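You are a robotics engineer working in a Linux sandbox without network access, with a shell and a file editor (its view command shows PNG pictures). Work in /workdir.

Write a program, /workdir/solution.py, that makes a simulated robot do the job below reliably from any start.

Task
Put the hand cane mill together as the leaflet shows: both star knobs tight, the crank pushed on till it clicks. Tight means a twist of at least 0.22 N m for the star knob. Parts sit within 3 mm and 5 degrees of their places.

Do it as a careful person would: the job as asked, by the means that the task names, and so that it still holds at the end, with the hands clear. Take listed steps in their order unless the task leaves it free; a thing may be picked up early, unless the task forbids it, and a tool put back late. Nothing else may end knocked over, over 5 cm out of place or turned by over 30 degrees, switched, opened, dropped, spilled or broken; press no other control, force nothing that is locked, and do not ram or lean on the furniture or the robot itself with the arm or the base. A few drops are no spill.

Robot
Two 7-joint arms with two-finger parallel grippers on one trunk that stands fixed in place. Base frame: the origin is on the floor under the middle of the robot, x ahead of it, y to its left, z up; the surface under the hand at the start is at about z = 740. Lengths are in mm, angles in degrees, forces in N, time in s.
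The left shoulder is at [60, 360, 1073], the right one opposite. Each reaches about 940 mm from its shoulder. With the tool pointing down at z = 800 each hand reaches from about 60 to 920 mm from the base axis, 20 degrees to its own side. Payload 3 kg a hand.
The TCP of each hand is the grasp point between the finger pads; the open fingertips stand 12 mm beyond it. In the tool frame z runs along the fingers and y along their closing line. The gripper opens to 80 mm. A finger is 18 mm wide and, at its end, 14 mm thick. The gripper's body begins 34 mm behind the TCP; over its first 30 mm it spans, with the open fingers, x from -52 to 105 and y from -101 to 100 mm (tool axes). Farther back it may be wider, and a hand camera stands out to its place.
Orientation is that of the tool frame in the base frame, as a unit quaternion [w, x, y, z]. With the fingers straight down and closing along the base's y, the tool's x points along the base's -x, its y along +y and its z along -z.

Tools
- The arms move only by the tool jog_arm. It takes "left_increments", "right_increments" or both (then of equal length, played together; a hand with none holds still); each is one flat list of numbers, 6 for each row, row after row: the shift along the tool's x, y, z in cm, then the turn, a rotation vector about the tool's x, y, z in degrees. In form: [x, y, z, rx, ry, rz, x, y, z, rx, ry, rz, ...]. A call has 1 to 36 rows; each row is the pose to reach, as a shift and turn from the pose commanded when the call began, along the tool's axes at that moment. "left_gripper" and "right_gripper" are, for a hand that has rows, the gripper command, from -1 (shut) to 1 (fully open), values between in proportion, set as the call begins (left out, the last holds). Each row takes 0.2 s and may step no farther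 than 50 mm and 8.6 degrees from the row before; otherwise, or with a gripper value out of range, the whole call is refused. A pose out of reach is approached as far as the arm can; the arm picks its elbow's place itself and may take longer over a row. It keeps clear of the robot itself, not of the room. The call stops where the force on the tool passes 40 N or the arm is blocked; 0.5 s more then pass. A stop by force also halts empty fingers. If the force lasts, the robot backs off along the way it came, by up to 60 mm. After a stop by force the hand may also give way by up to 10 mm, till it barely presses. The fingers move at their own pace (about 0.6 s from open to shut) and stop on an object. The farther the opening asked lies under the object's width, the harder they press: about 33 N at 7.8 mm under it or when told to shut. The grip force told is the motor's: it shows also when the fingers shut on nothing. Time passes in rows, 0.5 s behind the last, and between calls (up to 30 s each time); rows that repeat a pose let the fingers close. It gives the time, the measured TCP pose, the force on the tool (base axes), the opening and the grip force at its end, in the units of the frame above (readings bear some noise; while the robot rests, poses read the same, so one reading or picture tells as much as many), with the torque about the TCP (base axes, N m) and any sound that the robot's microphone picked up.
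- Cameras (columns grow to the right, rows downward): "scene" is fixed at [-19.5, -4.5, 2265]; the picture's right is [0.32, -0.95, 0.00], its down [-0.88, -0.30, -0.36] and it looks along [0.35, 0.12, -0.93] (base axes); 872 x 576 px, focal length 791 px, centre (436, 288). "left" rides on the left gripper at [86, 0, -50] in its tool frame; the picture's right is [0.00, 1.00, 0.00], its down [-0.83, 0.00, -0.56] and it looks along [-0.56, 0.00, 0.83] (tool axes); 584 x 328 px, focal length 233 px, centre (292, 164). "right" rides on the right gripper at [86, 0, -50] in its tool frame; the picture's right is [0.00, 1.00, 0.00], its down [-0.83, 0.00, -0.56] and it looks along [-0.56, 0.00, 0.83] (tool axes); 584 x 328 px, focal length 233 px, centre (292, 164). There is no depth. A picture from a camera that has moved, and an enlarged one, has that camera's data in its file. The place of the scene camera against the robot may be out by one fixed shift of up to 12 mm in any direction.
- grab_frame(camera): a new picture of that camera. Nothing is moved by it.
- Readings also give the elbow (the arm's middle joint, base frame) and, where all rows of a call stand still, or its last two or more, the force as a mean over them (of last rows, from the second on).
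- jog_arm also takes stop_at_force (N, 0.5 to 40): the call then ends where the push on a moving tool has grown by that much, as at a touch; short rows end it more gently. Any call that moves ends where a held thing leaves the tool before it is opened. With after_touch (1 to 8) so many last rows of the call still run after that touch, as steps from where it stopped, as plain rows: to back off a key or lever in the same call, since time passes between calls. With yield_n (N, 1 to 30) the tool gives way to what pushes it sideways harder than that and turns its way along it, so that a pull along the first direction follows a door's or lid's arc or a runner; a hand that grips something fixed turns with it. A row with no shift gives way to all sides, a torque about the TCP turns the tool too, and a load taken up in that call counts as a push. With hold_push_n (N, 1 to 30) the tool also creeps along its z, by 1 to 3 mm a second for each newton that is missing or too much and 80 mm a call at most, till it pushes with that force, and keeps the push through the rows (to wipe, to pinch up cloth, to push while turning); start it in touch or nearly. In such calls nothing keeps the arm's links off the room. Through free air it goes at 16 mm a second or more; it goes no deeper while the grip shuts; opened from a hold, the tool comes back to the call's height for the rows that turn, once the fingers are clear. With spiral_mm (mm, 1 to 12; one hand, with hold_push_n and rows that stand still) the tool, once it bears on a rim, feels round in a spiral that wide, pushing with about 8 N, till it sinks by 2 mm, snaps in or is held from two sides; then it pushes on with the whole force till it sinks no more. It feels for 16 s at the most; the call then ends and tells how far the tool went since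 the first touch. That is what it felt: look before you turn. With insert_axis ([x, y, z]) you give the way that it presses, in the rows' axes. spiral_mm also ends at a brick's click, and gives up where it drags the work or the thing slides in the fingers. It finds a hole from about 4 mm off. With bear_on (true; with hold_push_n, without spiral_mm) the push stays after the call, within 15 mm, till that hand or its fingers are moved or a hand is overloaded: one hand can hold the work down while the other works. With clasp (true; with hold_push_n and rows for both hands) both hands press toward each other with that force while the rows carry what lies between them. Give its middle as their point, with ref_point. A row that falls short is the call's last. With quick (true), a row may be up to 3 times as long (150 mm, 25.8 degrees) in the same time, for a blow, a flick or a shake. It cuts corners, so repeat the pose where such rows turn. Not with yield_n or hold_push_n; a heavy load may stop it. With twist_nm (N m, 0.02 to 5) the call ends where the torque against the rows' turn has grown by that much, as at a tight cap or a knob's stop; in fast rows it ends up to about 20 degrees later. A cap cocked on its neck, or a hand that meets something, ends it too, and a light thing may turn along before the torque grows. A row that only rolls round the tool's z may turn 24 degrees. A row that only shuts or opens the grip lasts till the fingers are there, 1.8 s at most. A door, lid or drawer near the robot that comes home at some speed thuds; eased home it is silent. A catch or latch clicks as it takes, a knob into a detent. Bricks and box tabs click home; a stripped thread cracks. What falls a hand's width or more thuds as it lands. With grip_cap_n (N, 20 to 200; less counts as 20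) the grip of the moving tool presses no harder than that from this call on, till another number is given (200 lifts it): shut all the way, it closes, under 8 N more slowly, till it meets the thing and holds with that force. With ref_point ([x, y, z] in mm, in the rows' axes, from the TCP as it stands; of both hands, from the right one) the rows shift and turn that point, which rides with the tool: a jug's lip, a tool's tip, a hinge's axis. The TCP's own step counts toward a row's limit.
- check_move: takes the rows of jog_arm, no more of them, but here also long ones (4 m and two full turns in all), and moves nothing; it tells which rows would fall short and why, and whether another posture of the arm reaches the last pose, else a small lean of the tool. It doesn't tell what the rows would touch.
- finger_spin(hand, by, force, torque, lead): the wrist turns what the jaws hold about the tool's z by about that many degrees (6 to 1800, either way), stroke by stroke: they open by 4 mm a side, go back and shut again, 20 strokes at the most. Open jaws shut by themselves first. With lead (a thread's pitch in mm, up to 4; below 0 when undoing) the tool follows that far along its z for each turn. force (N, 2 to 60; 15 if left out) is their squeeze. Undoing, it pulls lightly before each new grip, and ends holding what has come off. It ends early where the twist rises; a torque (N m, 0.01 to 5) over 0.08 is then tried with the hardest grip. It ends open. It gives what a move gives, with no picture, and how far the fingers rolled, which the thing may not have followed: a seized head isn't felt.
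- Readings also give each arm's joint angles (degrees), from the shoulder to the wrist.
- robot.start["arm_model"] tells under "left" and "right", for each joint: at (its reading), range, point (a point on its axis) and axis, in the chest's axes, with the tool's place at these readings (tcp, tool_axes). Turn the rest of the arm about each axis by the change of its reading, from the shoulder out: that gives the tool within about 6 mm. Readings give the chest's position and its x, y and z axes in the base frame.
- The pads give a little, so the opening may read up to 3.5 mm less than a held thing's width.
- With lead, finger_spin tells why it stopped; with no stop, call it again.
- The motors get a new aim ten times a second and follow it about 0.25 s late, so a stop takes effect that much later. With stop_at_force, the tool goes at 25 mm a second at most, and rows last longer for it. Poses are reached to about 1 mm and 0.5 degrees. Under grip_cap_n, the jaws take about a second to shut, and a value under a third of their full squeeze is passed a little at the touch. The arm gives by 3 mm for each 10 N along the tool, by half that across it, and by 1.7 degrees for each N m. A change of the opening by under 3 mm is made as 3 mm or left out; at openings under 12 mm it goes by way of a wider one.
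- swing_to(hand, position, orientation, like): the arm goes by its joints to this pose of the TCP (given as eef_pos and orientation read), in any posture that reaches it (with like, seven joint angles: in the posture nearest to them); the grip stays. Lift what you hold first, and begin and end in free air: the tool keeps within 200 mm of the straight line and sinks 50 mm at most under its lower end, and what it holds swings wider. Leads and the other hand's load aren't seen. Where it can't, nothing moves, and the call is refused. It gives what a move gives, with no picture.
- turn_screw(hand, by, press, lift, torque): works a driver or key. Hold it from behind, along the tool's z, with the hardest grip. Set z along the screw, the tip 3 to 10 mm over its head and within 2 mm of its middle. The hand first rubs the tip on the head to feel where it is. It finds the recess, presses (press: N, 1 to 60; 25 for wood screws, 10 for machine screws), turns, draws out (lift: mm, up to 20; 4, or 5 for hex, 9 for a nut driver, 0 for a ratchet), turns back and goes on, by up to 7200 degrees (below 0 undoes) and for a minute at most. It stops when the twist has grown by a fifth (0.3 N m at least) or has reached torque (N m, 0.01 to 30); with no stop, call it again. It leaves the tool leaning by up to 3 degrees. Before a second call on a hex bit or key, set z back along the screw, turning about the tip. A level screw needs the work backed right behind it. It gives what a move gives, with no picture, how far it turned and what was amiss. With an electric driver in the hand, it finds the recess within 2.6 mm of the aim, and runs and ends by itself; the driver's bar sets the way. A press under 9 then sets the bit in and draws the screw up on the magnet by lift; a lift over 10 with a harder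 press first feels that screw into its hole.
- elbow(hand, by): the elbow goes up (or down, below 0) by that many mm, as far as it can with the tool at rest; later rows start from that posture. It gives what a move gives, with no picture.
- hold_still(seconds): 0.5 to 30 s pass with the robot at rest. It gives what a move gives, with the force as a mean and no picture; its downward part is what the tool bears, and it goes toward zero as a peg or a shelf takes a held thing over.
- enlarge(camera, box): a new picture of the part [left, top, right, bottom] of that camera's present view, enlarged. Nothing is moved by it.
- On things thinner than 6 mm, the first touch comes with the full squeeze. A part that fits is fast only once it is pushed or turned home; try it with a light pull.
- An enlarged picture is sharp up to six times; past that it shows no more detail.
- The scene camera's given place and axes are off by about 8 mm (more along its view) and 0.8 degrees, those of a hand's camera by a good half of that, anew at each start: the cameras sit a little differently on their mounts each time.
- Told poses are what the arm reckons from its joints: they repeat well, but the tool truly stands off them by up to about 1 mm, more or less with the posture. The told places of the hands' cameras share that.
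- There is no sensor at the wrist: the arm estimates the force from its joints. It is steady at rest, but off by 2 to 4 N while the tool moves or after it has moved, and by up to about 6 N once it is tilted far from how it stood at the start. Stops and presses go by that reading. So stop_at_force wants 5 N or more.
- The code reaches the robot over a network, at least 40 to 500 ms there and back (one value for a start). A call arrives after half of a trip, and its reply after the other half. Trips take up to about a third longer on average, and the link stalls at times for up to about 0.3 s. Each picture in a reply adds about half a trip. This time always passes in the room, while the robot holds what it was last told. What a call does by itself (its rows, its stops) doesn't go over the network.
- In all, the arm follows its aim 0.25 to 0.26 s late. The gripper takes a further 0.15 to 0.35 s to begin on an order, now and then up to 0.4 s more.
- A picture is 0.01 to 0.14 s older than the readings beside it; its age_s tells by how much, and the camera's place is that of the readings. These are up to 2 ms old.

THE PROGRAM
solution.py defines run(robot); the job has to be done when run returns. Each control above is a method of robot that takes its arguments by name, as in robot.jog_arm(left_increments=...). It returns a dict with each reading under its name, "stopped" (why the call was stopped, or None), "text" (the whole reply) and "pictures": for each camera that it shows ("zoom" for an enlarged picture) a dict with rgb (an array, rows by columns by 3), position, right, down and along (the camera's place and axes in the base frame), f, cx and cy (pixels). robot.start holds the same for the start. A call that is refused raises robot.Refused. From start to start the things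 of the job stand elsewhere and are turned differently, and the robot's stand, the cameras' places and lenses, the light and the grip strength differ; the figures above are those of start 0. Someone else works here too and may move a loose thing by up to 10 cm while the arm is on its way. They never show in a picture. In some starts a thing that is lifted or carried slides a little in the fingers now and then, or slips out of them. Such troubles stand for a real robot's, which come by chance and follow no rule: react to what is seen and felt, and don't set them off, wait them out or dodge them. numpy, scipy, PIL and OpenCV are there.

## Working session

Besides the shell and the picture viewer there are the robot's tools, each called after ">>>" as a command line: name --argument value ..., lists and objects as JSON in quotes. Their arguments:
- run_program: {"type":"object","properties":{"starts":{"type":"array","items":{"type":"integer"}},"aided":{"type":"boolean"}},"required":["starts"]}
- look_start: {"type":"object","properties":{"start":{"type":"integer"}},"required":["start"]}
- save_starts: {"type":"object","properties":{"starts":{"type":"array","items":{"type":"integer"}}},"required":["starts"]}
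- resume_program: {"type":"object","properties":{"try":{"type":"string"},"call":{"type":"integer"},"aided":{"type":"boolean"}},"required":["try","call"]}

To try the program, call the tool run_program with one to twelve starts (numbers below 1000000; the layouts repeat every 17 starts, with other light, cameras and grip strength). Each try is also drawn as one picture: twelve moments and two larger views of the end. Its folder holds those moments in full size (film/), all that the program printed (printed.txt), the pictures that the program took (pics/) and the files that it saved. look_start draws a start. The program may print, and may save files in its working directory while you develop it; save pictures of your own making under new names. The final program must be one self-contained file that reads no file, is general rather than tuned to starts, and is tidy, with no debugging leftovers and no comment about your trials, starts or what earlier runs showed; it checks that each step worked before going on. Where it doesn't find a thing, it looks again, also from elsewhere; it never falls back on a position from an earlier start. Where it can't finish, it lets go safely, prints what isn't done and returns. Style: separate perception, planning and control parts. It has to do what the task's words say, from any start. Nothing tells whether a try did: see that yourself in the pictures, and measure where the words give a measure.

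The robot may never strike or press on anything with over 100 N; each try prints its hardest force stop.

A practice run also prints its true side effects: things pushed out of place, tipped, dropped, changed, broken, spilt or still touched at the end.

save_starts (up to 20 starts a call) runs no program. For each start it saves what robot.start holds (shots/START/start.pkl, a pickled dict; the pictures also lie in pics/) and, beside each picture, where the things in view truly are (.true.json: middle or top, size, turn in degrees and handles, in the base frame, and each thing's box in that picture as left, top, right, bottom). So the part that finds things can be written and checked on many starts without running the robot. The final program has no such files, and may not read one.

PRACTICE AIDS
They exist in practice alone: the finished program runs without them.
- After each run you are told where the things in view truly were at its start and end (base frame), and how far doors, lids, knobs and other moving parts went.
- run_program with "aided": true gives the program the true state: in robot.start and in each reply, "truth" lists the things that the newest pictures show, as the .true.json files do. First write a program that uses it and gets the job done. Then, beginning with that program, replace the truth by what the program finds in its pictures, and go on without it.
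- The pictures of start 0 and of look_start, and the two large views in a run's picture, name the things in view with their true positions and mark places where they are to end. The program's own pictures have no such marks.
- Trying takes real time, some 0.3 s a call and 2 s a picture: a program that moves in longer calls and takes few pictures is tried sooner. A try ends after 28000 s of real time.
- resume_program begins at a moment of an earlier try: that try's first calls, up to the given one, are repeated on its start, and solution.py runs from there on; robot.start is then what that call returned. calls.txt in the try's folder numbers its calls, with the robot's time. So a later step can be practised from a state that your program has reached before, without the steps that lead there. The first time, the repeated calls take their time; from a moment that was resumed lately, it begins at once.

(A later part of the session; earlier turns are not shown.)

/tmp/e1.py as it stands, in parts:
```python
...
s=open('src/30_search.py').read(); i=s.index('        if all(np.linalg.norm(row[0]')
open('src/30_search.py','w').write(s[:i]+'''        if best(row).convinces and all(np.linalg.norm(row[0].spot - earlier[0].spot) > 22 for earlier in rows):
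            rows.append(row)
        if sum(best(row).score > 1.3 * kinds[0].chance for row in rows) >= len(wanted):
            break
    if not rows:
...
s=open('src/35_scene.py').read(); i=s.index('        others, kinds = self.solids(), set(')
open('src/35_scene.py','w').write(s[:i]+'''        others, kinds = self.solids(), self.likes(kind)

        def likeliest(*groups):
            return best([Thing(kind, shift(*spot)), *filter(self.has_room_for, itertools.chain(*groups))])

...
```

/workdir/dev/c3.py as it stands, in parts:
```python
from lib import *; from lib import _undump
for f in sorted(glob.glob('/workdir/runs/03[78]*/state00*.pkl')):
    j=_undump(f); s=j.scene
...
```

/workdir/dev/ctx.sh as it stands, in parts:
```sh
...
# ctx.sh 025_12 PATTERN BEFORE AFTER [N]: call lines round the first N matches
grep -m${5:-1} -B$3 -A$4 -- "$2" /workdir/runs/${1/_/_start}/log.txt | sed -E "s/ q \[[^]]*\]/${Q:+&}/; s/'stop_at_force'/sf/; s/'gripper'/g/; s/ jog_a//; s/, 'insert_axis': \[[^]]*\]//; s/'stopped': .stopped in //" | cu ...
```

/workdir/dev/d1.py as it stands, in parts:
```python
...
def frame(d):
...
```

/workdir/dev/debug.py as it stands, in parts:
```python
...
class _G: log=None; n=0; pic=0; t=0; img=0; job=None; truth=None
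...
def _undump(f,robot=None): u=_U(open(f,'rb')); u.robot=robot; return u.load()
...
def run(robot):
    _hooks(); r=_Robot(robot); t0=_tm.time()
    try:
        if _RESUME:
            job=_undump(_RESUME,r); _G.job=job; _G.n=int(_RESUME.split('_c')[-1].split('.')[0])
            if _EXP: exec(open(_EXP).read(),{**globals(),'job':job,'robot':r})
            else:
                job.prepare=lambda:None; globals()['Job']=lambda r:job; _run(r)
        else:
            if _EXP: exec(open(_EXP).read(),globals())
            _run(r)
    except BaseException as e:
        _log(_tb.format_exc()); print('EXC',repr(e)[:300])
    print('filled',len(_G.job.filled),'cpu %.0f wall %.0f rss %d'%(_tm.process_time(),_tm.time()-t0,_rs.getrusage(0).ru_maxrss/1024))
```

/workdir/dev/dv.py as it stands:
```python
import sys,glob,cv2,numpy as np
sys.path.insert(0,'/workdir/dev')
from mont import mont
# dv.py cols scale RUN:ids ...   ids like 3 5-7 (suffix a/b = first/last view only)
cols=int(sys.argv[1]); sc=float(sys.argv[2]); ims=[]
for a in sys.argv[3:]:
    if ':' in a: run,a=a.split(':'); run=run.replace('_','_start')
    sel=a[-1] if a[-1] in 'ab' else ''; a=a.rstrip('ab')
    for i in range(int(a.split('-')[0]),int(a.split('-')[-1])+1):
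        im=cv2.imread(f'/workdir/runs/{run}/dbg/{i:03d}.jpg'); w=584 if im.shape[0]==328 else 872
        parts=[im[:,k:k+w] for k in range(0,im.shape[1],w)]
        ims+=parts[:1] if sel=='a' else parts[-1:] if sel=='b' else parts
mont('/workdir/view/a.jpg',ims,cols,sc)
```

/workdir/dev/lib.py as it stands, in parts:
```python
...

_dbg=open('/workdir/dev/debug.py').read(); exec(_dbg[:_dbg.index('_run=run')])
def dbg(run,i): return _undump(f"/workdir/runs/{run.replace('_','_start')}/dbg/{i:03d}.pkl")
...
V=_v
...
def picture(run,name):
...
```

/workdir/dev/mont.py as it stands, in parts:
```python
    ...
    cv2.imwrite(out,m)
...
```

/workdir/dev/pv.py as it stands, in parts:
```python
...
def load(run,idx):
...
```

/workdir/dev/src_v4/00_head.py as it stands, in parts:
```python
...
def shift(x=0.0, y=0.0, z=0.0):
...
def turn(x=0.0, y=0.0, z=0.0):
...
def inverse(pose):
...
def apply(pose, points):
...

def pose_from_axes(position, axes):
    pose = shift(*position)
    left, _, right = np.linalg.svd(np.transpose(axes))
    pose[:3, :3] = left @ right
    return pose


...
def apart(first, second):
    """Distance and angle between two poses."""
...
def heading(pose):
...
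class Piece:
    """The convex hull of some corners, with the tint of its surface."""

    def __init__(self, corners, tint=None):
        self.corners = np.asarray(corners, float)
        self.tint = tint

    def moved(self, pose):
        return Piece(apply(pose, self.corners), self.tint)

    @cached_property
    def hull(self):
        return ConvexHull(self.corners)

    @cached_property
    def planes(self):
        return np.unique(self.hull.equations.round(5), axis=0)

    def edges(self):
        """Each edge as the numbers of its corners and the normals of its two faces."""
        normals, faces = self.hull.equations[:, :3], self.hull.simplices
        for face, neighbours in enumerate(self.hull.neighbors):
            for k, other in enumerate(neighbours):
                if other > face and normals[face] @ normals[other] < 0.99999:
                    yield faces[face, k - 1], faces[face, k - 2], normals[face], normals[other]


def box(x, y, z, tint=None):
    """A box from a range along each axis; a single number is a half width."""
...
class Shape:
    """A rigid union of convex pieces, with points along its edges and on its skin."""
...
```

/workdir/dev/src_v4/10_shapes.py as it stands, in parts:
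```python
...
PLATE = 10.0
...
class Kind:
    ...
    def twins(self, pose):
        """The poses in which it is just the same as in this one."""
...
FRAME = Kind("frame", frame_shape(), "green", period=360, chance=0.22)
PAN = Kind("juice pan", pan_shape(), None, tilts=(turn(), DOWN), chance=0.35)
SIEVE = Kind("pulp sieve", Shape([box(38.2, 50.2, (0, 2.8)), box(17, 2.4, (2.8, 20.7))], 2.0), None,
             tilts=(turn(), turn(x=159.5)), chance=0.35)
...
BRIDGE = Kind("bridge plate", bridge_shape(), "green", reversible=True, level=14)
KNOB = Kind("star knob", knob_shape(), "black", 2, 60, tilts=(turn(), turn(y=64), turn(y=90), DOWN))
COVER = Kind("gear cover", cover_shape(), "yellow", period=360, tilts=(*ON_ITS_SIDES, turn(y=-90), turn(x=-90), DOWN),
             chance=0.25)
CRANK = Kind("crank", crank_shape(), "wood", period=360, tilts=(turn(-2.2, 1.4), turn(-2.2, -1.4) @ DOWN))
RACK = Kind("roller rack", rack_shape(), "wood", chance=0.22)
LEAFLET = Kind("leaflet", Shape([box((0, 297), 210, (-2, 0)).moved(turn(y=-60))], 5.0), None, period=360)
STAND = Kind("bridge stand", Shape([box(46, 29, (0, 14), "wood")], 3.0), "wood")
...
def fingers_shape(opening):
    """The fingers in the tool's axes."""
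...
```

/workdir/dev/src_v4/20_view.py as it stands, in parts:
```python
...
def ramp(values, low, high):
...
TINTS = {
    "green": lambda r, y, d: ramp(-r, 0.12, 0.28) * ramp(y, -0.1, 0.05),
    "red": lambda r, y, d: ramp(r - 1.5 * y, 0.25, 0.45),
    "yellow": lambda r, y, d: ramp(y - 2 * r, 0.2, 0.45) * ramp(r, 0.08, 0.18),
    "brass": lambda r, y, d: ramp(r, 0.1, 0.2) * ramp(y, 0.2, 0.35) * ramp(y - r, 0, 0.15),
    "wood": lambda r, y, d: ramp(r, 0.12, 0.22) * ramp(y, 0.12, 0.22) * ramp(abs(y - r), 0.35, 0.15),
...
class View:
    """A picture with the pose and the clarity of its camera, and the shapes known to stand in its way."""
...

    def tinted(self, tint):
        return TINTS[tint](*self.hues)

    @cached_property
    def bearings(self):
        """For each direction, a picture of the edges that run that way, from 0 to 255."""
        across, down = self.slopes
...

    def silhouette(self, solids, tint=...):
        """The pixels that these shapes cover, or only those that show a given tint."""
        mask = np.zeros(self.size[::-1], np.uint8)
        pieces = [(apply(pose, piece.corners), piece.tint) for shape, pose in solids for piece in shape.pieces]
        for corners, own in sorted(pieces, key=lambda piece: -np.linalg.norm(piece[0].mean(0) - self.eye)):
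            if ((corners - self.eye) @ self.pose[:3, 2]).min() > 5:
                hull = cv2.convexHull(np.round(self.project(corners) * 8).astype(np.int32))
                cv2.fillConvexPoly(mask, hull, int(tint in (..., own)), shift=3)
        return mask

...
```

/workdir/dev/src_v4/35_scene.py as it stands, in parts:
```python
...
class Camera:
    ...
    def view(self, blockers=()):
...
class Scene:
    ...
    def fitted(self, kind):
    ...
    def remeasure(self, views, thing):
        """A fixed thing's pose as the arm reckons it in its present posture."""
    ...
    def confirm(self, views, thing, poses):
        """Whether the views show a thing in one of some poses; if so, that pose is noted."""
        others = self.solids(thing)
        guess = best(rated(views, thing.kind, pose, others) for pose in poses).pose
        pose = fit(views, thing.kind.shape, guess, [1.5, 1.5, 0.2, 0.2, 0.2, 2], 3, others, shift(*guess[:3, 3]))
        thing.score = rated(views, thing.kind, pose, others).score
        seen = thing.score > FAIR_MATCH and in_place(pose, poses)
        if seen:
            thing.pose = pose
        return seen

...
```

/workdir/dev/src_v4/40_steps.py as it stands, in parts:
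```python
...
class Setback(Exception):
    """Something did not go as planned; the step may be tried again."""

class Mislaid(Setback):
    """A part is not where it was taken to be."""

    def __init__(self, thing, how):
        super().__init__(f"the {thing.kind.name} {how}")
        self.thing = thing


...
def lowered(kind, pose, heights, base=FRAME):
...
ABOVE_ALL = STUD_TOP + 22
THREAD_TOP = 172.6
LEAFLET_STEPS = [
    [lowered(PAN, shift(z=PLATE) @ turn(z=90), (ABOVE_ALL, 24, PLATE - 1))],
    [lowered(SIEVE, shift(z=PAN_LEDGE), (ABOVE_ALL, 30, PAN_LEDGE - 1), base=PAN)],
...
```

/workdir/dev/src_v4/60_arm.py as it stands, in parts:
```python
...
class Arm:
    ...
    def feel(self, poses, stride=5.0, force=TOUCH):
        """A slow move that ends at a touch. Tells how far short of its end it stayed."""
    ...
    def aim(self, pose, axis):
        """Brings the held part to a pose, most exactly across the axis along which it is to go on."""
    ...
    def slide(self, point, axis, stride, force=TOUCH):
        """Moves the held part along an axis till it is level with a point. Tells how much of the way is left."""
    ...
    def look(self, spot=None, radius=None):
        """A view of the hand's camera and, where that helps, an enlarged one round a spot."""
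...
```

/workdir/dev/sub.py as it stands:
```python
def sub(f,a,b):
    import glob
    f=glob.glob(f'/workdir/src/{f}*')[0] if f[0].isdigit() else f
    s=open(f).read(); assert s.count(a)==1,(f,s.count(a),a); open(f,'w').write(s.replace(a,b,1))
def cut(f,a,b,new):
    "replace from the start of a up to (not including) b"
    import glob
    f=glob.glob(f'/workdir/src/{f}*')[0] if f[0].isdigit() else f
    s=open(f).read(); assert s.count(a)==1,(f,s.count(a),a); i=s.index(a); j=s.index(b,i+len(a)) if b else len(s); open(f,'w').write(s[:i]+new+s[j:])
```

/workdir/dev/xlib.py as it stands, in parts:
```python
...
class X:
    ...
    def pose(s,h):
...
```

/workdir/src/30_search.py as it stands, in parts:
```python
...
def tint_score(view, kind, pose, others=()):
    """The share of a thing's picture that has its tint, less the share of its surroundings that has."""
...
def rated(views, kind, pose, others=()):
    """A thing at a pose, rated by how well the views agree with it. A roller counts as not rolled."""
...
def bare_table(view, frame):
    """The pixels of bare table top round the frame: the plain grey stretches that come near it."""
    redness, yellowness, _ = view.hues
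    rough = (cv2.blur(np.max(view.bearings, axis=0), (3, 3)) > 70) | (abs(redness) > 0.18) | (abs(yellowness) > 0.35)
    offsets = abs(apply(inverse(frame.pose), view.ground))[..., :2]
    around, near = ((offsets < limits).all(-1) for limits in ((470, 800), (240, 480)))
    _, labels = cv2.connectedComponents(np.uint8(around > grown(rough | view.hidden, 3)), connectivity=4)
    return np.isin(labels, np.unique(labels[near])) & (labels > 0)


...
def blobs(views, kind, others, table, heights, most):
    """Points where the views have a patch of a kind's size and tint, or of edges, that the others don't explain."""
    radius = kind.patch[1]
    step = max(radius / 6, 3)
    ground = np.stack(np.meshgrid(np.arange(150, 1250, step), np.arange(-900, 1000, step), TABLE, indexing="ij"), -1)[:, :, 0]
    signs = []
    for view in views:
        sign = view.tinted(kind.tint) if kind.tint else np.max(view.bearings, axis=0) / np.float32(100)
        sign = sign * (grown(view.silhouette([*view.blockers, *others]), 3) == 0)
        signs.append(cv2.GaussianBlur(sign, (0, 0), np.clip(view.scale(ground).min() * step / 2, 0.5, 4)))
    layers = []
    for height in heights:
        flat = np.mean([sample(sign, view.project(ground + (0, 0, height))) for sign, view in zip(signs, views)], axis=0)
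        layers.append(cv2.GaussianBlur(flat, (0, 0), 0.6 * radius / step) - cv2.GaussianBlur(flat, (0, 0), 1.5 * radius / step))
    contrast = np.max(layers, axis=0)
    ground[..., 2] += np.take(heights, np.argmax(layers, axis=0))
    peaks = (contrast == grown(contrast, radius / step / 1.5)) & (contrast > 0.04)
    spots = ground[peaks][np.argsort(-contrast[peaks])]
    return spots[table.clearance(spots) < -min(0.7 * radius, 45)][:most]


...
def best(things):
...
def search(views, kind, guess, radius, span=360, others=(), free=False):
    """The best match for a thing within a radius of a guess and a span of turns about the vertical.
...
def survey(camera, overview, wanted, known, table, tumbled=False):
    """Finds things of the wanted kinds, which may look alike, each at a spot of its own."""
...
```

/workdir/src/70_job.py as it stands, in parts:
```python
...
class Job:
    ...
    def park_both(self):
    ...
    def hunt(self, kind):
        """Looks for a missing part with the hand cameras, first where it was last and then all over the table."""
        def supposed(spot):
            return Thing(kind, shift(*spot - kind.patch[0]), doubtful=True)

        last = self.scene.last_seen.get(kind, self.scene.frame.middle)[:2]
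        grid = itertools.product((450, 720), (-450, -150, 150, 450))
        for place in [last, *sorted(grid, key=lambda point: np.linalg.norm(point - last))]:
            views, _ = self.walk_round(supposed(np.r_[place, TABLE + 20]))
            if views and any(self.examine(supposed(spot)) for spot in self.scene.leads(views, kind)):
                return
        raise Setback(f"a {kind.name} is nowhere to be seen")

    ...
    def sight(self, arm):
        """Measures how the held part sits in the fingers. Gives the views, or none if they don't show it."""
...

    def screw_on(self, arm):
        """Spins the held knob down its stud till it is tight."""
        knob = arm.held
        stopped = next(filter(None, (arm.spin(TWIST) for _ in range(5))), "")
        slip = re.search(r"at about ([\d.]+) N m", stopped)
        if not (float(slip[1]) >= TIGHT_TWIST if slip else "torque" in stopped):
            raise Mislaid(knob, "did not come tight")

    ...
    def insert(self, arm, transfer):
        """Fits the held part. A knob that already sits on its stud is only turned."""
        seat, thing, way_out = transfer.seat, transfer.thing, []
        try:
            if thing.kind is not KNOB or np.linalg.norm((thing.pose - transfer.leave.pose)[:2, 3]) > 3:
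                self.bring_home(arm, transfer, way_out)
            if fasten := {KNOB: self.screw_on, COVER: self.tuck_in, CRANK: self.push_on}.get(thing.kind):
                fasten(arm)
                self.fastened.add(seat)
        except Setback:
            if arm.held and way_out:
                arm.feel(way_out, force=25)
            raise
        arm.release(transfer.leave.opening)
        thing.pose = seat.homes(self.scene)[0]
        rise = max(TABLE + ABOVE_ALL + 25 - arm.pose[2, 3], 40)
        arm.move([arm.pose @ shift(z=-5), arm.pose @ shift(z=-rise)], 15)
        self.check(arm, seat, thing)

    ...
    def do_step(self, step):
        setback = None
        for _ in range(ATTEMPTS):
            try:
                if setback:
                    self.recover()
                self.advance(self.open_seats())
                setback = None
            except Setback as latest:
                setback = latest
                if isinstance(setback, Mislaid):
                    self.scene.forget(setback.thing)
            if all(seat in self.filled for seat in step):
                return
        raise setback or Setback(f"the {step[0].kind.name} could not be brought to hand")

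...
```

View /workdir/view/a.jpg

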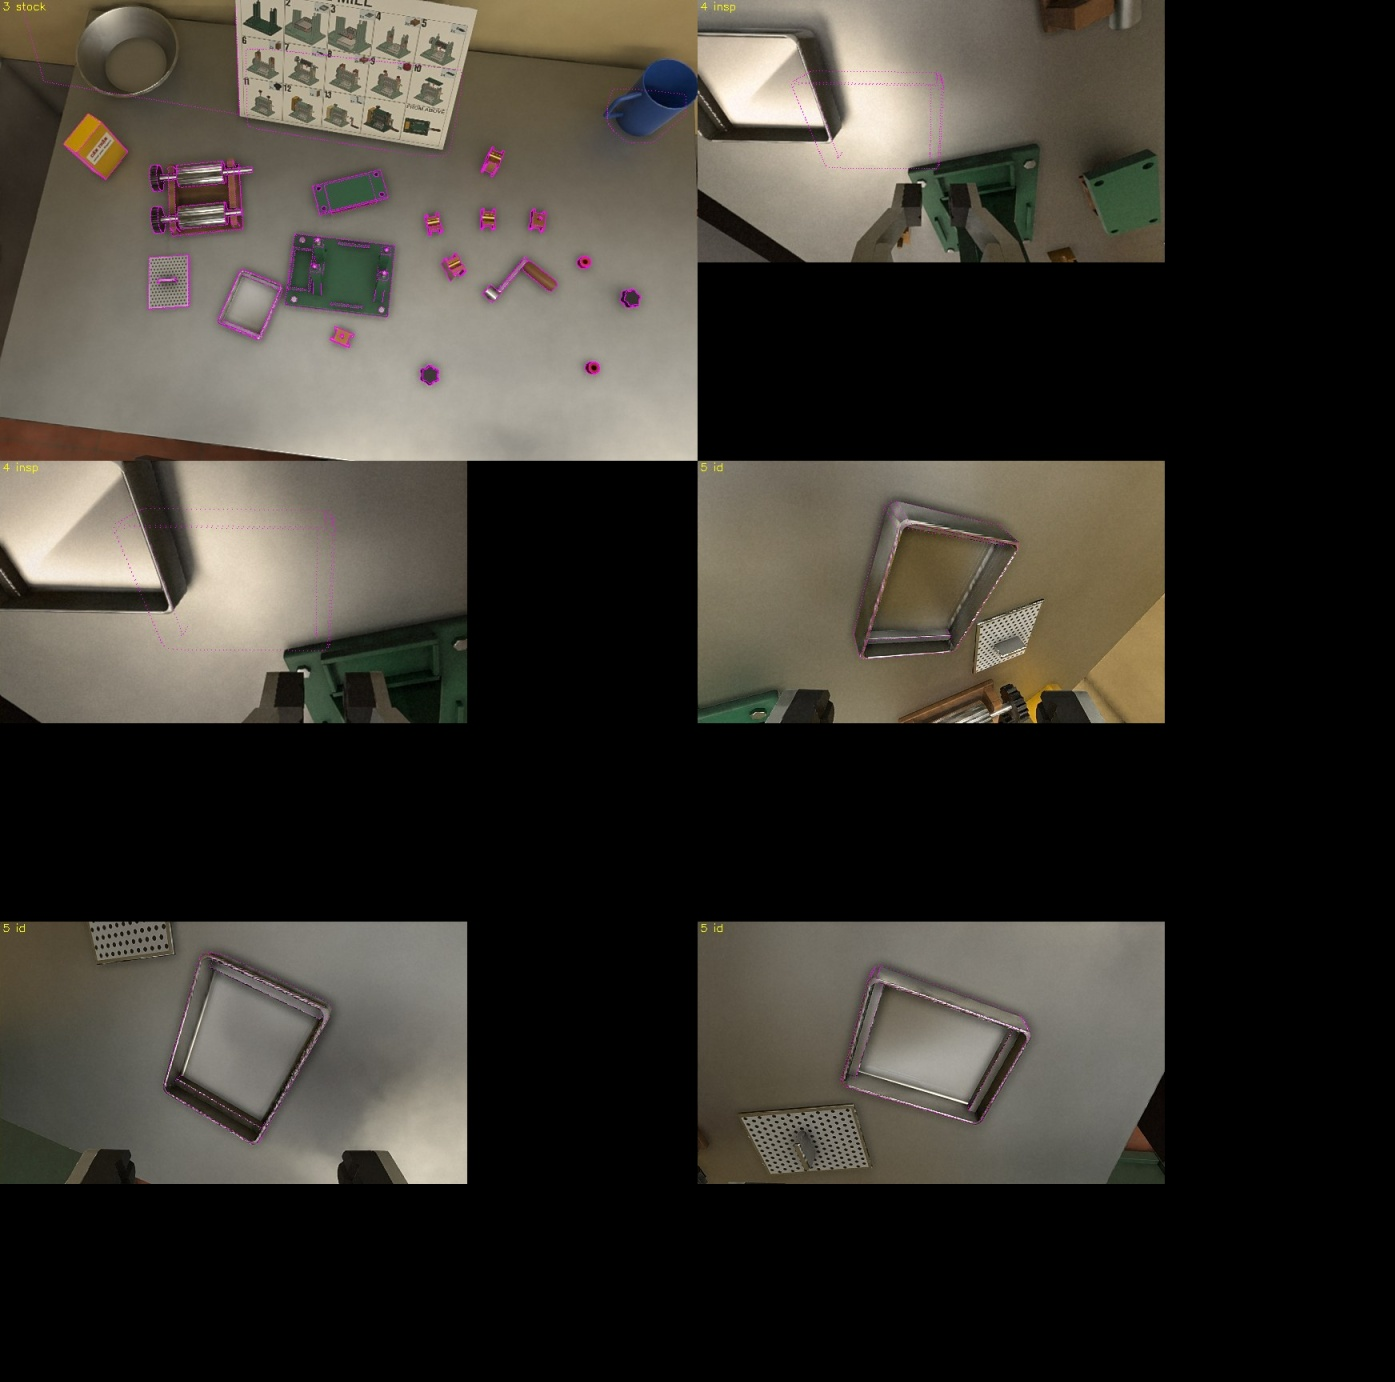

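```bash
cd /workdir; cat > /tmp/e.py <<'E'
from sub import *
sub('20','''    def tinted(self, tint):
        return TINTS[tint](*self.hues)
''','''    def tinted(self, tint):
        """How much each pixel has of a tint. Print shows not by its colour but by its many edges."""
        if tint == "print":
            return ramp(cv2.blur(self.edges, (17, 17)), 0.25, 0.55)
        return TINTS[tint](*self.hues)
''')
sub('20','''    def silhouette(self, solids, tint=...):''','''    @cached_property
    def edges(self):
        return np.max(self.bearings, axis=0) / np.float32(100)

    def silhouette(self, solids, tint=...):''')
sub('30','(cv2.blur(np.max(view.bearings, axis=0), (3, 3)) > 70)','(cv2.blur(view.edges, (3, 3)) > 0.7)')
sub('30','else np.max(view.bearings, axis=0) / np.float32(100)','else view.edges')
sub('10','''Shape([box((0, 297), 210, (-2, 0)).moved(turn(y=-60))], 5.0), None, period=360)''','''Shape([box((0, 297), 210, (-2, 0), "print").moved(turn(y=-60))], 5.0), "print", period=360)''')
E
dev/py /tmp/e.py; ls runs/038_start33/pics | head -20; cat dev/s2.py
cat > dev/c4.py <<'E'
from lib import *; from lib import _undump
class Cam:
    def close_up(s,v,*a): return v
for f in sorted(glob.glob('/workdir/runs/03[78]*/state00*.pkl')):
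    j=_undump(f); s=j.scene; d=os.path.dirname(f); r=d.split('/')[-1].replace('start',''); seen=set()
    for g in sorted(glob.glob(d+'/pics/0[0-9][0-9]_*.json')):
        name=os.path.basename(g)[:-5]; cam=name.split('_')[1]
        if 'true' in name or cam=='zoom' or name.startswith('000') or cam in seen: continue
        pic=picture(r,name)
        if pic['position'][2]<1300 or (cam=='scene' and not j.overhead): continue
        seen.add(cam); c=j.overhead if cam=='scene' else j.arms[cam].camera
        v=View(pic,c.correction,c.clarity)
        if cam!='scene': v.blockers=[(fingers_shape(80),v.told@inverse(j.arms[cam].lens))]
        t0=time.time(); found=survey(Cam(),v,[LEAFLET],[t for t in s.things if t.kind in(FRAME,COVER,BRIDGE)],s.table)
        print(r,cam,*[(V((p:=inverse(s.frame.pose)@t.pose)[:2,3],0),round(heading(p)),'%.2f'%t.score,'%.2f'%tint_score(v,LEAFLET,t.pose)) for t in found],'%.1fs'%(time.time()-t0))
E
dev/py dev/c4.py
```

```text
000_left.json
000_left.png
000_right.json
000_right.png
000_scene.json
000_scene.png
007_scene.json
007_scene.png
008_zoom.json
008_zoom.png
012_left.json
012_left.png
014_left.json
014_left.png
017_left.json
017_left.png
024_right.json
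024_right.png
026_right.json
026_right.png
# offline stock-taking on saved tiles: s2.py RUN_START ...
from lib import *; from lib import _undump
class FakeCam(Camera):
    def __init__(c,run,name):
        c.name=name; c.ov,big,c.frame=_undump(f"runs/{run.replace('_','_start')}/tiles_{name}.pkl"); c.big=cv2.imdecode(big,1); c.n=0
    def close_up(c,ov,spot,radius):
        zoom=min(ov.size[1]/(2*radius*ov.scale(spot)),4)
        if zoom<1.4: return ov
        c.n+=1; half=ov.size/zoom/2; m=np.clip(ov.project(spot),half,ov.size-half); x0,y0,x1,y1=[int(4*e) for e in (*m-half,*m+half)]
        v=View.__new__(View); k=zoom/4; v.rgb=cv2.resize(c.big[y0:y1,x0:x1],None,fx=k,fy=k,interpolation=cv2.INTER_LINEAR)
        v.told,v.pose,v.clarity,v.blockers=ov.told,ov.pose,ov.clarity,ov.blockers; v.focal=ov.focal*zoom; v.centre=((ov.centre+.5)*4-(x0,y0))*k-.5; v.size=np.array(v.rgb.shape[1::-1]); return v
if __name__=='__main__':
  ims=[]
  for run in sys.argv[1:]:
    for name in('scene','left','right'):
      if not os.path.exists(f"runs/{run.replace('_','_start')}/tiles_{name}.pkl"): continue
      c=FakeCam(run,name); sc=Scene(); sc.frame=c.frame; sc.things=[c.frame]; T=truth(int(run.split('_')[1])); t=time.time(); sc.take_stock(c,c.ov); out=[]; worst=0
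      for th in sc.things:
        m=[x for x in T if x['name']==th.kind.name]
        if m:
            x=min(m,key=lambda x:np.linalg.norm(x['centre']-th.middle)); p=th.kind.period; a=(heading(th.pose)-x['yaw']+p/2)%p-p/2; d=np.linalg.norm(th.middle-x['centre'])
            if abs(a)>4 or d>7 or th.score<1.2*th.kind.chance: out.append(f"{th.kind.name[:6]} {th.score:.2f} {V(th.middle-x['centre'],0)} {a:.0f}")
            else: worst=max(worst,d)
      print(run,name,'missing',[k.name[:6] for f in FAMILIES for k in sc.missing(f)],out,'err %.1f'%worst,'zooms',c.n,'%.0fs'%(time.time()-t),'table',V(sc.table.corners.min(0)[:2],0),V(sc.table.corners.max(0)[:2],0),[(V(sh.middle[:2],0),round(sh.radius)) for sh,_ in sc.strangers],flush=True)
      ims.append(cv2.resize(draw(c.ov,sc.solids()+sc.strangers,2),(584,328),interpolation=cv2.INTER_AREA))
  while len(ims)%3: ims.append(ims[0]*0)
  cv2.imwrite('view/a.jpg',np.vstack([np.hstack(ims[i:i+3]) for i in range(0,len(ims),3)]))
037_17 scene ('[288 23]', -2, '0.50', '0.57') 0.2s
037_18 left ('[251 -17]', 0, '0.47', '0.57') 0.2s
037_18 right ('[242 -21]', 1, '0.33', '0.57') 0.3s
037_19 left ('[274 63]', -3, '0.54', '0.66') 0.3s
037_19 right ('[274 63]', -2, '0.57', '0.62') 0.2s
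037_20 scene ('[270 61]', 12, '0.49', '0.54') 0.2s
037_22 scene ('[285 -115]', 2, '0.41', '0.55') 0.2s
037_22 right ('[277 -108]', 2, '0.53', '0.65') 0.2s
037_22 left ('[276 -108]', 1, '0.64', '0.65') 0.3s
037_23 left ('[266 83]', 8, '0.48', '0.58') 0.2s
037_23 right ('[266 83]', 9, '0.51', '0.58') 0.2s
037_24 left ('[265 30]', -3, '0.36', '0.58') 0.5s
037_25 scene ('[287 101]', 0, '0.40', '0.53') 0.2s
037_25 right 0.3s
037_30 left ('[236 90]', 3, '0.38', '0.57') 0.5s
037_30 right ('[240 87]', 5, '0.37', '0.57') 0.2s
038_21 scene ('[268 -69]', 2, '0.44', '0.55') 0.2s
038_26 scene ('[288 37]', 3, '0.31', '0.51') 0.2s
038_27 scene ('[287 -14]', 2, '0.54', '0.63') 0.2s
038_28 scene ('[269 44]', -5, '0.43', '0.48') 0.2s
038_29 scene ('[256 -66]', 4, '0.43', '0.51') 0.2s
038_31 scene ('[279 8]', -5, '0.46', '0.61') 0.2s
038_32 scene 0.5s
038_33 scene ('[298 50]', -2, '0.34', '0.65') 0.9s
038_35 left ('[244 -20]', 1, '0.34', '0.57') 0.7s
038_35 right ('[241 -25]', 2, '0.34', '0.56') 0.3s
038_44 left ('[284 -14]', 2, '0.36', '0.57') 0.3s
038_44 right ('[285 -13]', 3, '0.38', '0.56') 0.2s
```

```bash
cd /workdir; cat > /tmp/e.py <<'E'
from sub import *
sub('20','ramp(cv2.blur(self.edges, (17, 17)), 0.25, 0.55)','ramp(cv2.blur(self.edges, (21, 21)), 0.2, 0.4)')
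sub('10','''5.0), "print", period=360)''','''5.0), "print",
               period=360, chance=0.2)''')
E
dev/py /tmp/e.py; sed -i 's/runs\/03\[78\]\*\/state00/runs\/0[23][578]*\/state00/' dev/c4.py; sed -i "s/    j=_undump(f); s=j.scene;/    j=_undump(f); j.overhead=getattr(j,'overhead',getattr(j,'camera',None)); s=j.scene;/" dev/c4.py; dev/py dev/c4.py 2>&1 | tail -50
```

```text
037_17 scene ('[288 23]', -2, '0.50', '0.57') 0.3s
037_18 left ('[251 -17]', 0, '0.48', '0.57') 0.2s
037_18 right ('[242 -21]', 1, '0.33', '0.57') 0.2s
037_19 left ('[274 63]', -3, '0.54', '0.66') 0.3s
037_19 right ('[274 63]', -2, '0.57', '0.63') 0.2s
037_20 scene ('[270 61]', 12, '0.50', '0.55') 0.2s
037_22 scene ('[280 -111]', 4, '0.30', '0.55') 0.2s
037_22 right ('[277 -108]', 2, '0.53', '0.65') 0.3s
037_22 left ('[276 -108]', 1, '0.64', '0.65') 0.3s
037_23 left ('[266 83]', 8, '0.48', '0.58') 0.2s
037_23 right 0.3s
037_24 left ('[265 30]', -3, '0.36', '0.58') 0.2s
037_25 scene ('[287 101]', 0, '0.40', '0.53') 0.2s
037_25 right 0.4s
037_30 left ('[236 90]', 3, '0.38', '0.57') 0.2s
037_30 right ('[240 87]', 5, '0.37', '0.57') 0.2s
038_21 scene ('[268 -69]', 2, '0.44', '0.55') 0.2s
038_26 scene ('[288 37]', 3, '0.31', '0.51') 0.2s
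038_27 scene ('[287 -14]', 2, '0.54', '0.63') 0.2s
038_28 scene ('[269 44]', -5, '0.43', '0.48') 0.2s
038_29 scene ('[256 -66]', 4, '0.43', '0.51') 0.2s
038_31 scene ('[279 8]', -5, '0.47', '0.61') 0.2s
038_32 scene ('[285 -5]', -1, '0.28', '0.50') 0.2s
038_33 scene ('[298 50]', -2, '0.34', '0.65') 0.2s
038_35 left ('[240 -19]', -1, '0.39', '0.57') 0.2s
038_35 right ('[241 -25]', 2, '0.34', '0.56') 0.2s
038_44 left ('[285 -14]', 2, '0.36', '0.57') 0.2s
038_44 right ('[285 -13]', 3, '0.38', '0.56') 0.2s
```

```bash
cd /workdir; cat > /tmp/e.py <<'E'
from sub import *
sub('20','ramp(cv2.blur(self.edges, (21, 21)), 0.2, 0.4)','ramp(cv2.blur(self.edges, (17, 17)), 0.25, 0.6)')
E
dev/py /tmp/e.py; dev/py dev/c4.py | awk '{printf "%s | ", $0} NR%3==0 {print ""}'
cat > dev/c5.py <<'E'
from lib import *; from lib import _undump
class Cam:
    def close_up(s,v,*a): return v
for d in sorted(glob.glob('/workdir/runs/02[457]_*')):
    r=d.split('/')[-1].replace('start','')
    g=[g for g in sorted(glob.glob(d+'/pics/0[0-9][0-9]_scene.json')) if '000_' not in g][0]
    v=View(picture(r,os.path.basename(g)[:-5])); found=survey(Cam(),v,[LEAFLET],[],Shape([box((200,1100),(-600,850),1000)]))
    print(r,*[(V(t.pose[:2,3],0),round(heading(t.pose)),'%.2f'%t.score) for t in found],end=' | ')
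E
dev/py dev/c5.py
```

```text
037_17 scene ('[288 23]', -2, '0.50', '0.57') 0.2s | 037_18 left ('[251 -17]', 0, '0.47', '0.57') 0.2s | 037_18 right ('[242 -21]', 1, '0.33', '0.57') 0.2s | 
037_19 left ('[274 63]', -3, '0.54', '0.66') 0.3s | 037_19 right ('[274 63]', -2, '0.57', '0.62') 0.2s | 037_20 scene ('[270 61]', 12, '0.49', '0.54') 0.2s | 
037_22 scene ('[285 -115]', 2, '0.41', '0.55') 0.2s | 037_22 right ('[277 -108]', 2, '0.53', '0.65') 0.2s | 037_22 left ('[276 -108]', 1, '0.64', '0.65') 0.3s | 
037_23 left ('[266 83]', 8, '0.48', '0.58') 0.2s | 037_23 right ('[266 83]', 9, '0.51', '0.58') 0.2s | 037_24 left ('[265 30]', -3, '0.36', '0.58') 0.2s | 
037_25 scene ('[287 101]', 0, '0.40', '0.53') 0.2s | 037_25 right ('[464 159]', 126, '0.24', '0.44') 0.4s | 037_30 left ('[236 90]', 3, '0.38', '0.57') 0.2s | 
037_30 right ('[240 87]', 5, '0.37', '0.57') 0.2s | 038_21 scene ('[268 -69]', 2, '0.44', '0.55') 0.2s | 038_26 scene ('[288 37]', 3, '0.31', '0.50') 0.2s | 
038_27 scene ('[287 -14]', 2, '0.54', '0.63') 0.2s | 038_28 scene ('[269 44]', -5, '0.43', '0.48') 0.2s | 038_29 scene ('[256 -66]', 4, '0.43', '0.51') 0.2s | 
038_31 scene ('[279 8]', -5, '0.46', '0.61') 0.2s | 038_32 scene ('[285 -5]', -1, '0.27', '0.49') 0.2s | 038_33 scene ('[298 50]', -2, '0.34', '0.65') 0.2s | 
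038_35 left ('[244 -20]', 1, '0.34', '0.57') 0.2s | 038_35 right ('[241 -25]', 2, '0.34', '0.56') 0.2s | 038_44 left ('[284 -14]', 2, '0.36', '0.57') 0.2s | 
038_44 right ('[285 -13]', 3, '0.38', '0.56') 0.2s | 024_0 ('[825 200]', -5, '0.49') | 024_10 ('[858 210]', 8, '0.52') | 024_12 ('[799 49]', 6, '0.43') | 024_13 ('[784 187]', -1, '0.55') | 024_14 ('[852 269]', 0, '0.33') | 024_15 ('[910 124]', -7, '0.33') | 024_16 ('[804 240]', -1, '0.45') | 024_3 ('[819 309]', 12, '0.52') | 025_0 ('[825 200]', -5, '0.49') | 025_12 ('[799 49]', 6, '0.43') | 025_13 ('[784 187]', -1, '0.55') | 025_14 ('[852 269]', 0, '0.33') | 025_15 ('[910 124]', -7, '0.33') | 025_16 ('[804 240]', -1, '0.45') | 025_2 ('[888 240]', -5, '0.56') | 025_4 ('[770 76]', 1, '0.46') | 027_1 ('[780 82]', 0, '0.55') | 027_10 ('[858 210]', 8, '0.52') | 027_11 ('[813 184]', -7, '0.45') | 027_3 ('[819 309]', 12, '0.52') | 027_5 ('[895 85]', 7, '0.57') | 027_6 ('[866 137]', 15, '0.29') | 027_7 ('[844 106]', -1, '0.43') | 027_8 ('[868 302]', 2, '0.54') | 027_9 ('[873 111]', 2, '0.46') | 
```

```bash
cd /workdir; cat > /tmp/e.py <<'E'
from sub import *
sub('70','''    def screw_on(self, arm):''','''    def centre(self, arm):
        """Moves the held pan or sieve round its play about the frame's middle, and sets it down there.
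        That takes the pan off a lug on which it may rest, and the sieve nudges it into the middle."""
        middle = self.scene.remeasure(self.sight(arm) or arm.look(), self.scene.frame) @ PAN_SEAT.pose
        if arm.held.kind is SIEVE:
            self.scene.fitted(PAN).pose = middle
            middle = middle @ self.transfer.seat.pose
        home = min(arm.held.kind.twins(middle), key=lambda twin: apart(twin, arm.held.pose)[1])
        corners = [home @ shift(1.8 * x, 1.5 * y, 1) for x, y in ((1, 1), (-1, 1), (-1, -1), (1, -1))]
        arm.feel([corner @ inverse(arm.within) for corner in corners for _ in range(3)], force=12)
        arm.aim(home @ shift(z=1), home[:3, 2])
        arm.slide(apply(home, (0, 0, -0.5)), -home[:3, 2], 2)

    def screw_on(self, arm):''')
sub('70','''            if fasten := {KNOB: self.screw_on, COVER: self.tuck_in, CRANK: self.push_on}.get(thing.kind):
                fasten(arm)
''','''            finishes = {PAN: self.centre, SIEVE: self.centre, KNOB: self.screw_on, COVER: self.tuck_in, CRANK: self.push_on}
            if thing.kind in finishes:
                finishes[thing.kind](arm)
''')
sub('40','''LEAFLET_STEPS = [
    [lowered(PAN, shift(z=PLATE) @ turn(z=90), (ABOVE_ALL, 24, PLATE - 1))],''','''PAN_SEAT = lowered(PAN, shift(z=PLATE) @ turn(z=90), (ABOVE_ALL, 24, PLATE - 1))
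LEAFLET_STEPS = [
    [PAN_SEAT],''')
sub('35','''        guess = best(rated(views, thing.kind, pose, others) for pose in poses).pose
''','''        guess = best(rated(views, thing.kind, pose, others) for pose in poses).pose
        if thing.kind in (PAN, SIEVE):
            guess = search(views, thing.kind, guess, 9, 8, others).pose
''')
sub('40','''class Mislaid(Setback):''','''class Lost(Setback):
    """A part has been looked for all over the table in vain."""


class Mislaid(Setback):''')
sub('70','raise Setback(f"a {kind.name} is nowhere to be seen")','raise Lost(f"a {kind.name} is nowhere to be seen")')
sub('70','''            except Setback as latest:
                setback = latest
''','''            except Setback as latest:
                if isinstance(latest, Lost) and isinstance(setback, Lost):
                    raise
                setback = latest
''')
E
dev/py /tmp/e.py; cat dev/build.sh; cat dev/x4.py; cat src/00_head.py | sed -n 1,110p
```

```text
#!/bin/bash
# build.sh final | build.sh [STOP] [RESUME_PKL] [EXP]
cd /workdir
cat src/*.py > solution.py
if [ "$1" != final ]; then
  cat dev/debug.py >> solution.py
  R=${2:+/workdir/$2}; X=${3:+/workdir/$3}
  echo "_STOP=${1:-99}; _RESUME='$R'; _EXP='$X'" >> solution.py
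fi
python3 -c "exec(open('solution.py').read())"
def _retest(r,b,job,step):
    if step[0].kind is not KNOB: return
    def knobs(): return [(x['centre'],x['yaw']) for x in _G.truth or [] if 'knob' in x['name']]
    for seat in [s for s in job.filled if s.kind is KNOB]:
        knob=job.filled[seat]; arm=job.arms['left']; grip=FITTING_GRIPS[KNOB][0]
        hold=job.planner.table_hold('left',KNOB.twins(knob.pose),grip,job.scene.solids(knob)); tool=hold.pose@grip.pose
        job.travel(arm,shift(z=65)@tool,hold.opening)
        arm.look(); a=knobs()
        arm.feel([tool]); arm.jog([arm.pose],opening=0); s=arm.spin(0.25); n=arm.reply.get('fingers rolled'); arm.release(46); arm.move([shift(z=65)@arm.pose],15)
        arm.look(); _log('RETEST',s,n,a,knobs())
_wrap(Job,'do_step',None,_retest)
"""Puts the hand cane mill together with two arms, in the order of the leaflet.

Geometry    rigid poses, and the parts and the hand as unions of convex pieces
Perception  finds those shapes in pictures by their edges and colours
Planning    arm postures, grips and ways that touch nothing
Control     motion, touch and grip of one arm
Job         the steps of the leaflet, each checked before the next

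Lengths are in mm and angles in degrees. A pose is a 4 x 4 matrix.
"""
import itertools
import re
from contextlib import suppress
from dataclasses import dataclass, replace
from functools import cached_property, lru_cache

import cv2
import numpy as np
from scipy.ndimage import median_filter
from scipy.optimize import linear_sum_assignment
from scipy.spatial import ConvexHull, cKDTree
from scipy.spatial.transform import Rotation

# =============================================================================
# Geometry
# =============================================================================

TABLE = 740.0


def shift(x=0.0, y=0.0, z=0.0):
    pose = np.eye(4)
    pose[:3, 3] = x, y, z
    return pose


def screw(six):
    """The pose given by a shift and a rotation vector."""
    pose = shift(*six[:3])
    pose[:3, :3] = cv2.Rodrigues(np.radians(np.asarray(six[3:], float)))[0]
    return pose


def unscrew(pose):
    return np.r_[pose[:3, 3], Rotation.from_matrix(pose[:3, :3]).as_rotvec(degrees=True)]


def turn(x=0.0, y=0.0, z=0.0):
    return screw([0, 0, 0, x, y, z])


def inverse(pose):
    return np.linalg.inv(pose)


def apply(pose, points):
    return np.asarray(points, float) @ pose[:3, :3].T + pose[:3, 3]


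def pose_from_axes(position, axes):
    pose = shift(*position)
    left, _, right = np.linalg.svd(np.transpose(axes))
    pose[:3, :3] = left @ right
    return pose


def blend(first, second, share):
    return first @ screw(unscrew(inverse(first) @ second) * share)


def apart(first, second):
    """Distance and angle between two poses."""
    six = unscrew(inverse(first) @ second)
    return np.linalg.norm(six[:3]), np.linalg.norm(six[3:])


def heading(pose):
    return np.degrees(np.arctan2(pose[1, 0], pose[0, 0]))


def unit(vectors):
    return vectors / np.maximum(np.linalg.norm(vectors, axis=-1, keepdims=True), 1e-9)


def tipped(up):
    """The least turn that points a direction upward."""
    return turn(*Rotation.align_vectors([(0, 0, 1)], [up])[0].as_rotvec(degrees=True))


DOWN = turn(y=180)
BALL = unit(np.array([corner for corner in itertools.product((-1, 0, 1), repeat=3) if any(corner)], float))


class Piece:
    """The convex hull of some corners, with the tint of its surface."""

    def __init__(self, corners, tint=None):
        self.corners = np.asarray(corners, float)
        self.tint = tint

    def moved(self, pose):
        return Piece(apply(pose, self.corners), self.tint)

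    @cached_property
    def hull(self):
        return ConvexHull(self.corners)

    @cached_property
    def planes(self):
        return np.unique(self.hull.equations.round(5), axis=0)
```

```bash
cd /workdir; for r in 037_start23 027_start7 038_start33; do sed -n '/STEP 1 /,/STEP 2/p' runs/$r/log.txt | sed -E "s/ q \[[^]]*\]//; s/'stop_at_force'/sf/; s/, 'insert_axis': \[[^]]*\]//" | tail -16 | cut -c1-250; done; dev/py dev/dv.py 2 0.8 037_23:10-12
```

```text
  100 173s l jog_a n5  [447.6 514.5 822.1] F [0 1 -1] M [-0.18 -0.02 -0.07] w 5.3 
  101 178s l jog_a n23  [593.0 57.3 966.7] F [-1 1 0] M [-0.10 -0.12 0.06] w 5.3 
held pulp s 0.60 [-0.1 0.1 0.4 -0.1 0.1 -0.2] truth-est [-1.1 -0.6 0.6] tilt 0 <10>
remeasure juice  True [-0.4 0.1 0.1 -0.0 0.0 0.0]
  103 179s l jog_a n2 {sf: 8.0} [592.5 58.0 968.5] F [0 1 0] M [-0.12 -0.06 -0.07] w 5.3 
  104 187s l jog_a n35 {sf: 8.0} [592.7 57.4 798.2] F [-1 1 4] M [-0.18 -0.17 0.09] w 5.3 
held pulp s 0.64 [0.1 -0.1 0.0 -0.0 -0.3 0.0] truth-est [-0.4 -0.5 0.1] tilt 0 <11>
remeasure juice  False [-0.0 0.0 0.0 -0.0 -0.0 0.0]
  106 188s l jog_a n2 {sf: 8.0} [592.6 58.3 796.8] F [-0 -0 -1] M [-0.05 0.00 0.08] w 5.3 
  107 190s l jog_a n8 {sf: 8.0} [592.7 58.7 789.9] F [-0 1 1] M [-0.27 -0.13 0.06] w 5.3 ## {'stopped': "stopped in row 6 (left hand): TOUCH"}
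  108 208s l jog_a n3 {'hold_push_n': 8.0, 'spiral_mm': 3} [592.4 54.1 778.0] F [1 1 8] M [-0.13 -0.12 0.09] w 5.3 ## {'the left tool went since the first touch': [-0.2, -3.5, -1.4]}
  109 208s l jog_a n1 {sf: 8.0} [591.9 54.3 777.9] F [2 1 10] M [-0.17 0.07 -0.03] w 5.3 
  110 210s l jog_a n1 {'gripper': -0.68} [591.6 54.4 777.8] F [1 1 3] M [-0.16 0.05 -0.03] w 13.2 
  111 213s l jog_a n14  [591.3 54.7 962.5] F [-1 0 -0] M [-0.13 -0.17 0.13] w 13.2 
confirm pulp s True 0.53 vis 0.73 [-1.0 1.1 -0.0 0.0 -0.0 -0.1] truth-est [-1.4 -3.3 0.2] tilt 0 <12>
==== STEP 2 low bearing block call 113 t 213.2
  118 201s r jog_a n2 {sf: 8.0} [578.0 46.9 967.8] F [-1 -1 -1] M [-0.11 -0.11 0.07] w 5.1 
  119 202s r jog_a n1 {sf: 8.0} [579.4 47.5 967.7] F [-2 -1 -1] M [-0.03 -0.16 0.04] w 5.1 
  120 203s r jog_a n1 {sf: 8.0} [578.9 46.3 967.6] F [-1 -1 -0] M [-0.02 -0.02 0.04] w 5.1 
  121 204s r jog_a n1 {sf: 8.0} [578.0 46.9 967.2] F [-0 -1 -1] M [0.06 0.02 0.09] w 5.1 
  122 205s r jog_a n1 {sf: 8.0} [579.3 46.6 968.4] F [0 -1 -2] M [0.06 0.13 0.01] w 5.1 
  123 212s r jog_a n35 {sf: 8.0} [579.4 46.5 795.9] F [1 1 -1] M [-0.11 -0.04 0.04] w 5.1 
held pulp s 0.60 [0.2 -0.1 0.1 0.0 -0.1 0.0] truth-est [-0.3 0.3 0.4] tilt 0 <13>
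remeasure juice  False [-0.0 0.0 0.0 0.0 -0.0 -0.0]
  125 213s r jog_a n2 {sf: 8.0} [578.3 46.0 797.3] F [1 1 -2] M [-0.16 0.03 0.02] w 5.1 
  126 215s r jog_a n8 {sf: 8.0} [578.3 46.0 790.4] F [1 -1 -1] M [0.12 -0.10 -0.09] w 5.1 ## {'stopped': "stopped in row 6 (right hand): TOUCH"}
  127 233s r jog_a n3 {'hold_push_n': 8.0, 'spiral_mm': 3} [574.7 44.5 777.6] F [2 -2 7] M [-0.07 0.02 -0.08] w 5.1 ## {'the right tool went since the first touch': [-4.1, -2.0, -1.1]}
  128 234s r jog_a n1 {sf: 8.0} [574.5 44.6 777.6] F [4 -1 6] M [0.36 0.02 -0.14] w 5.1 
  129 236s r jog_a n1 {'gripper': -0.68} [574.5 44.5 777.6] F [2 -0 -2] M [0.03 0.12 -0.08] w 13.3 
  130 239s r jog_a n14  [574.8 45.3 962.9] F [0 -1 -2] M [0.05 -0.11 -0.10] w 13.3 
confirm pulp s True 0.56 vis 0.67 [-2.2 -0.4 0.0 0.1 0.0 -0.1] truth-est [-3.9 0.7 -0.1] tilt 0 <14>
==== STEP 2 low bearing block call 132 t 238.9
  154 291s l jog_a n5  [552.5 172.4 968.0] F [-1 0 -0] M [0.08 -0.23 0.02] w 5.4 
held pulp s 0.66 [0.2 0.0 0.2 -0.2 -0.2 0.1] truth-est [0.7 -0.2 -0.1] tilt 0 <17>
remeasure juice  True [-0.3 0.5 0.1 -0.0 0.0 0.0]
  156 293s l jog_a n2 {sf: 8.0} [551.7 171.1 968.9] F [-0 -0 -0] M [0.10 -0.13 0.01] w 5.4 
  157 294s l jog_a n1 {sf: 8.0} [551.3 172.1 969.0] F [-0 -0 0] M [0.10 -0.16 0.05] w 5.4 
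  158 301s l jog_a n35 {sf: 8.0} [551.7 171.4 797.7] F [1 0 -0] M [0.06 0.00 -0.08] w 5.4 
held pulp s 0.58 [0.2 0.1 0.2 -0.0 -0.0 0.0] truth-est [0.4 -0.4 0.5] tilt 0 <18>
remeasure juice  False [0.0 0.0 -0.0 0.0 0.0 0.0]
  160 303s l jog_a n2 {sf: 8.0} [551.5 171.5 797.6] F [1 0 -0] M [0.08 0.00 -0.08] w 5.4 
  161 305s l jog_a n8 {sf: 8.0} [551.5 171.0 790.1] F [1 -0 1] M [0.17 0.01 0.04] w 5.4 ## {'stopped': "stopped in row 6 (left hand): TOUCH"}
  162 308s l jog_a n3 {'hold_push_n': 8.0, 'spiral_mm': 3} [551.1 171.2 779.0] F [0 -0 -0] M [0.05 0.01 -0.04] w 5.4 ## {'stopped': 'stopped in row 3 (left hand): it sank and bears again, or is held from two sides', 'the left tool went since the firs
  163 309s l jog_a n1 {sf: 8.0} [551.2 171.2 779.1] F [0 -0 -0] M [0.11 0.00 -0.01] w 5.4 
  164 311s l jog_a n1 {'gripper': -0.68} [551.2 171.2 779.1] F [1 -0 -0] M [0.15 -0.03 0.01] w 13.2 
  165 314s l jog_a n14  [549.0 169.7 966.0] F [0 -0 -1] M [0.06 -0.05 -0.09] w 13.2 
confirm pulp s True 0.70 vis 0.77 [0.2 0.6 -0.0 0.1 -0.0 -0.6] truth-est [-0.1 -0.7 -0.3] tilt 0 <19>
==== STEP 2 low bearing block call 167 t 314.5
```

View /workdir/view/a.jpg

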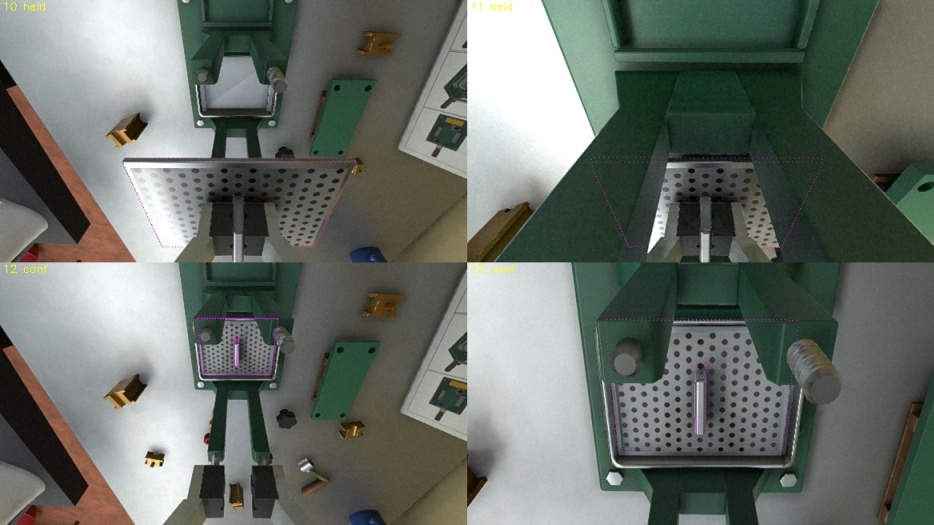

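```bash
cd /workdir; cat > /tmp/e.py <<'E'
s=open('/workdir/dev/debug.py').read()
s=s.replace("""    print('filled',""","""    try:
        if robot.start.get('truth'):
            _G.job.park_both(); T=robot.grab_frame(camera='scene')['truth']; import json as _js
            _js.dump({'truth':T,'frame':_G.job.scene.frame.pose.tolist()},open('final.json','w'))
    except BaseException as e: print('final',repr(e))
    print('filled',""")
open('/workdir/dev/debug.py','w').write(s)
E
dev/py /tmp/e.py; cat > dev/fin.py <<'E'
# fin.py RUN : true end places in the mill's axes
from lib import *
for f in sorted(glob.glob(f'/workdir/runs/{sys.argv[1]}_*/final.json')):
    d=json.load(open(f)); F=inverse(np.array(d['frame'])); T=d['truth']
    P=[(x['name'],apply(F,x['centre']),x) for x in T]
    k=[p for n,p,_ in P if 'knob' in n and p[2]>150]; o=np.r_[np.mean(k,0)[:2],0] if len(k)==2 else np.zeros(3)
    print(f.split('/')[-2],'frame err',V(o[:2]),' '.join(f"{n[:4]}{V(p-o)}{'t%d'%x['tilt'] if x['tilt'] else ''}" for n,p,x in P if np.hypot(*p[:2])<(20 if len(sys.argv)>2 else 125)))
E
bash dev/build.sh 2
```

```text
(no output)
```

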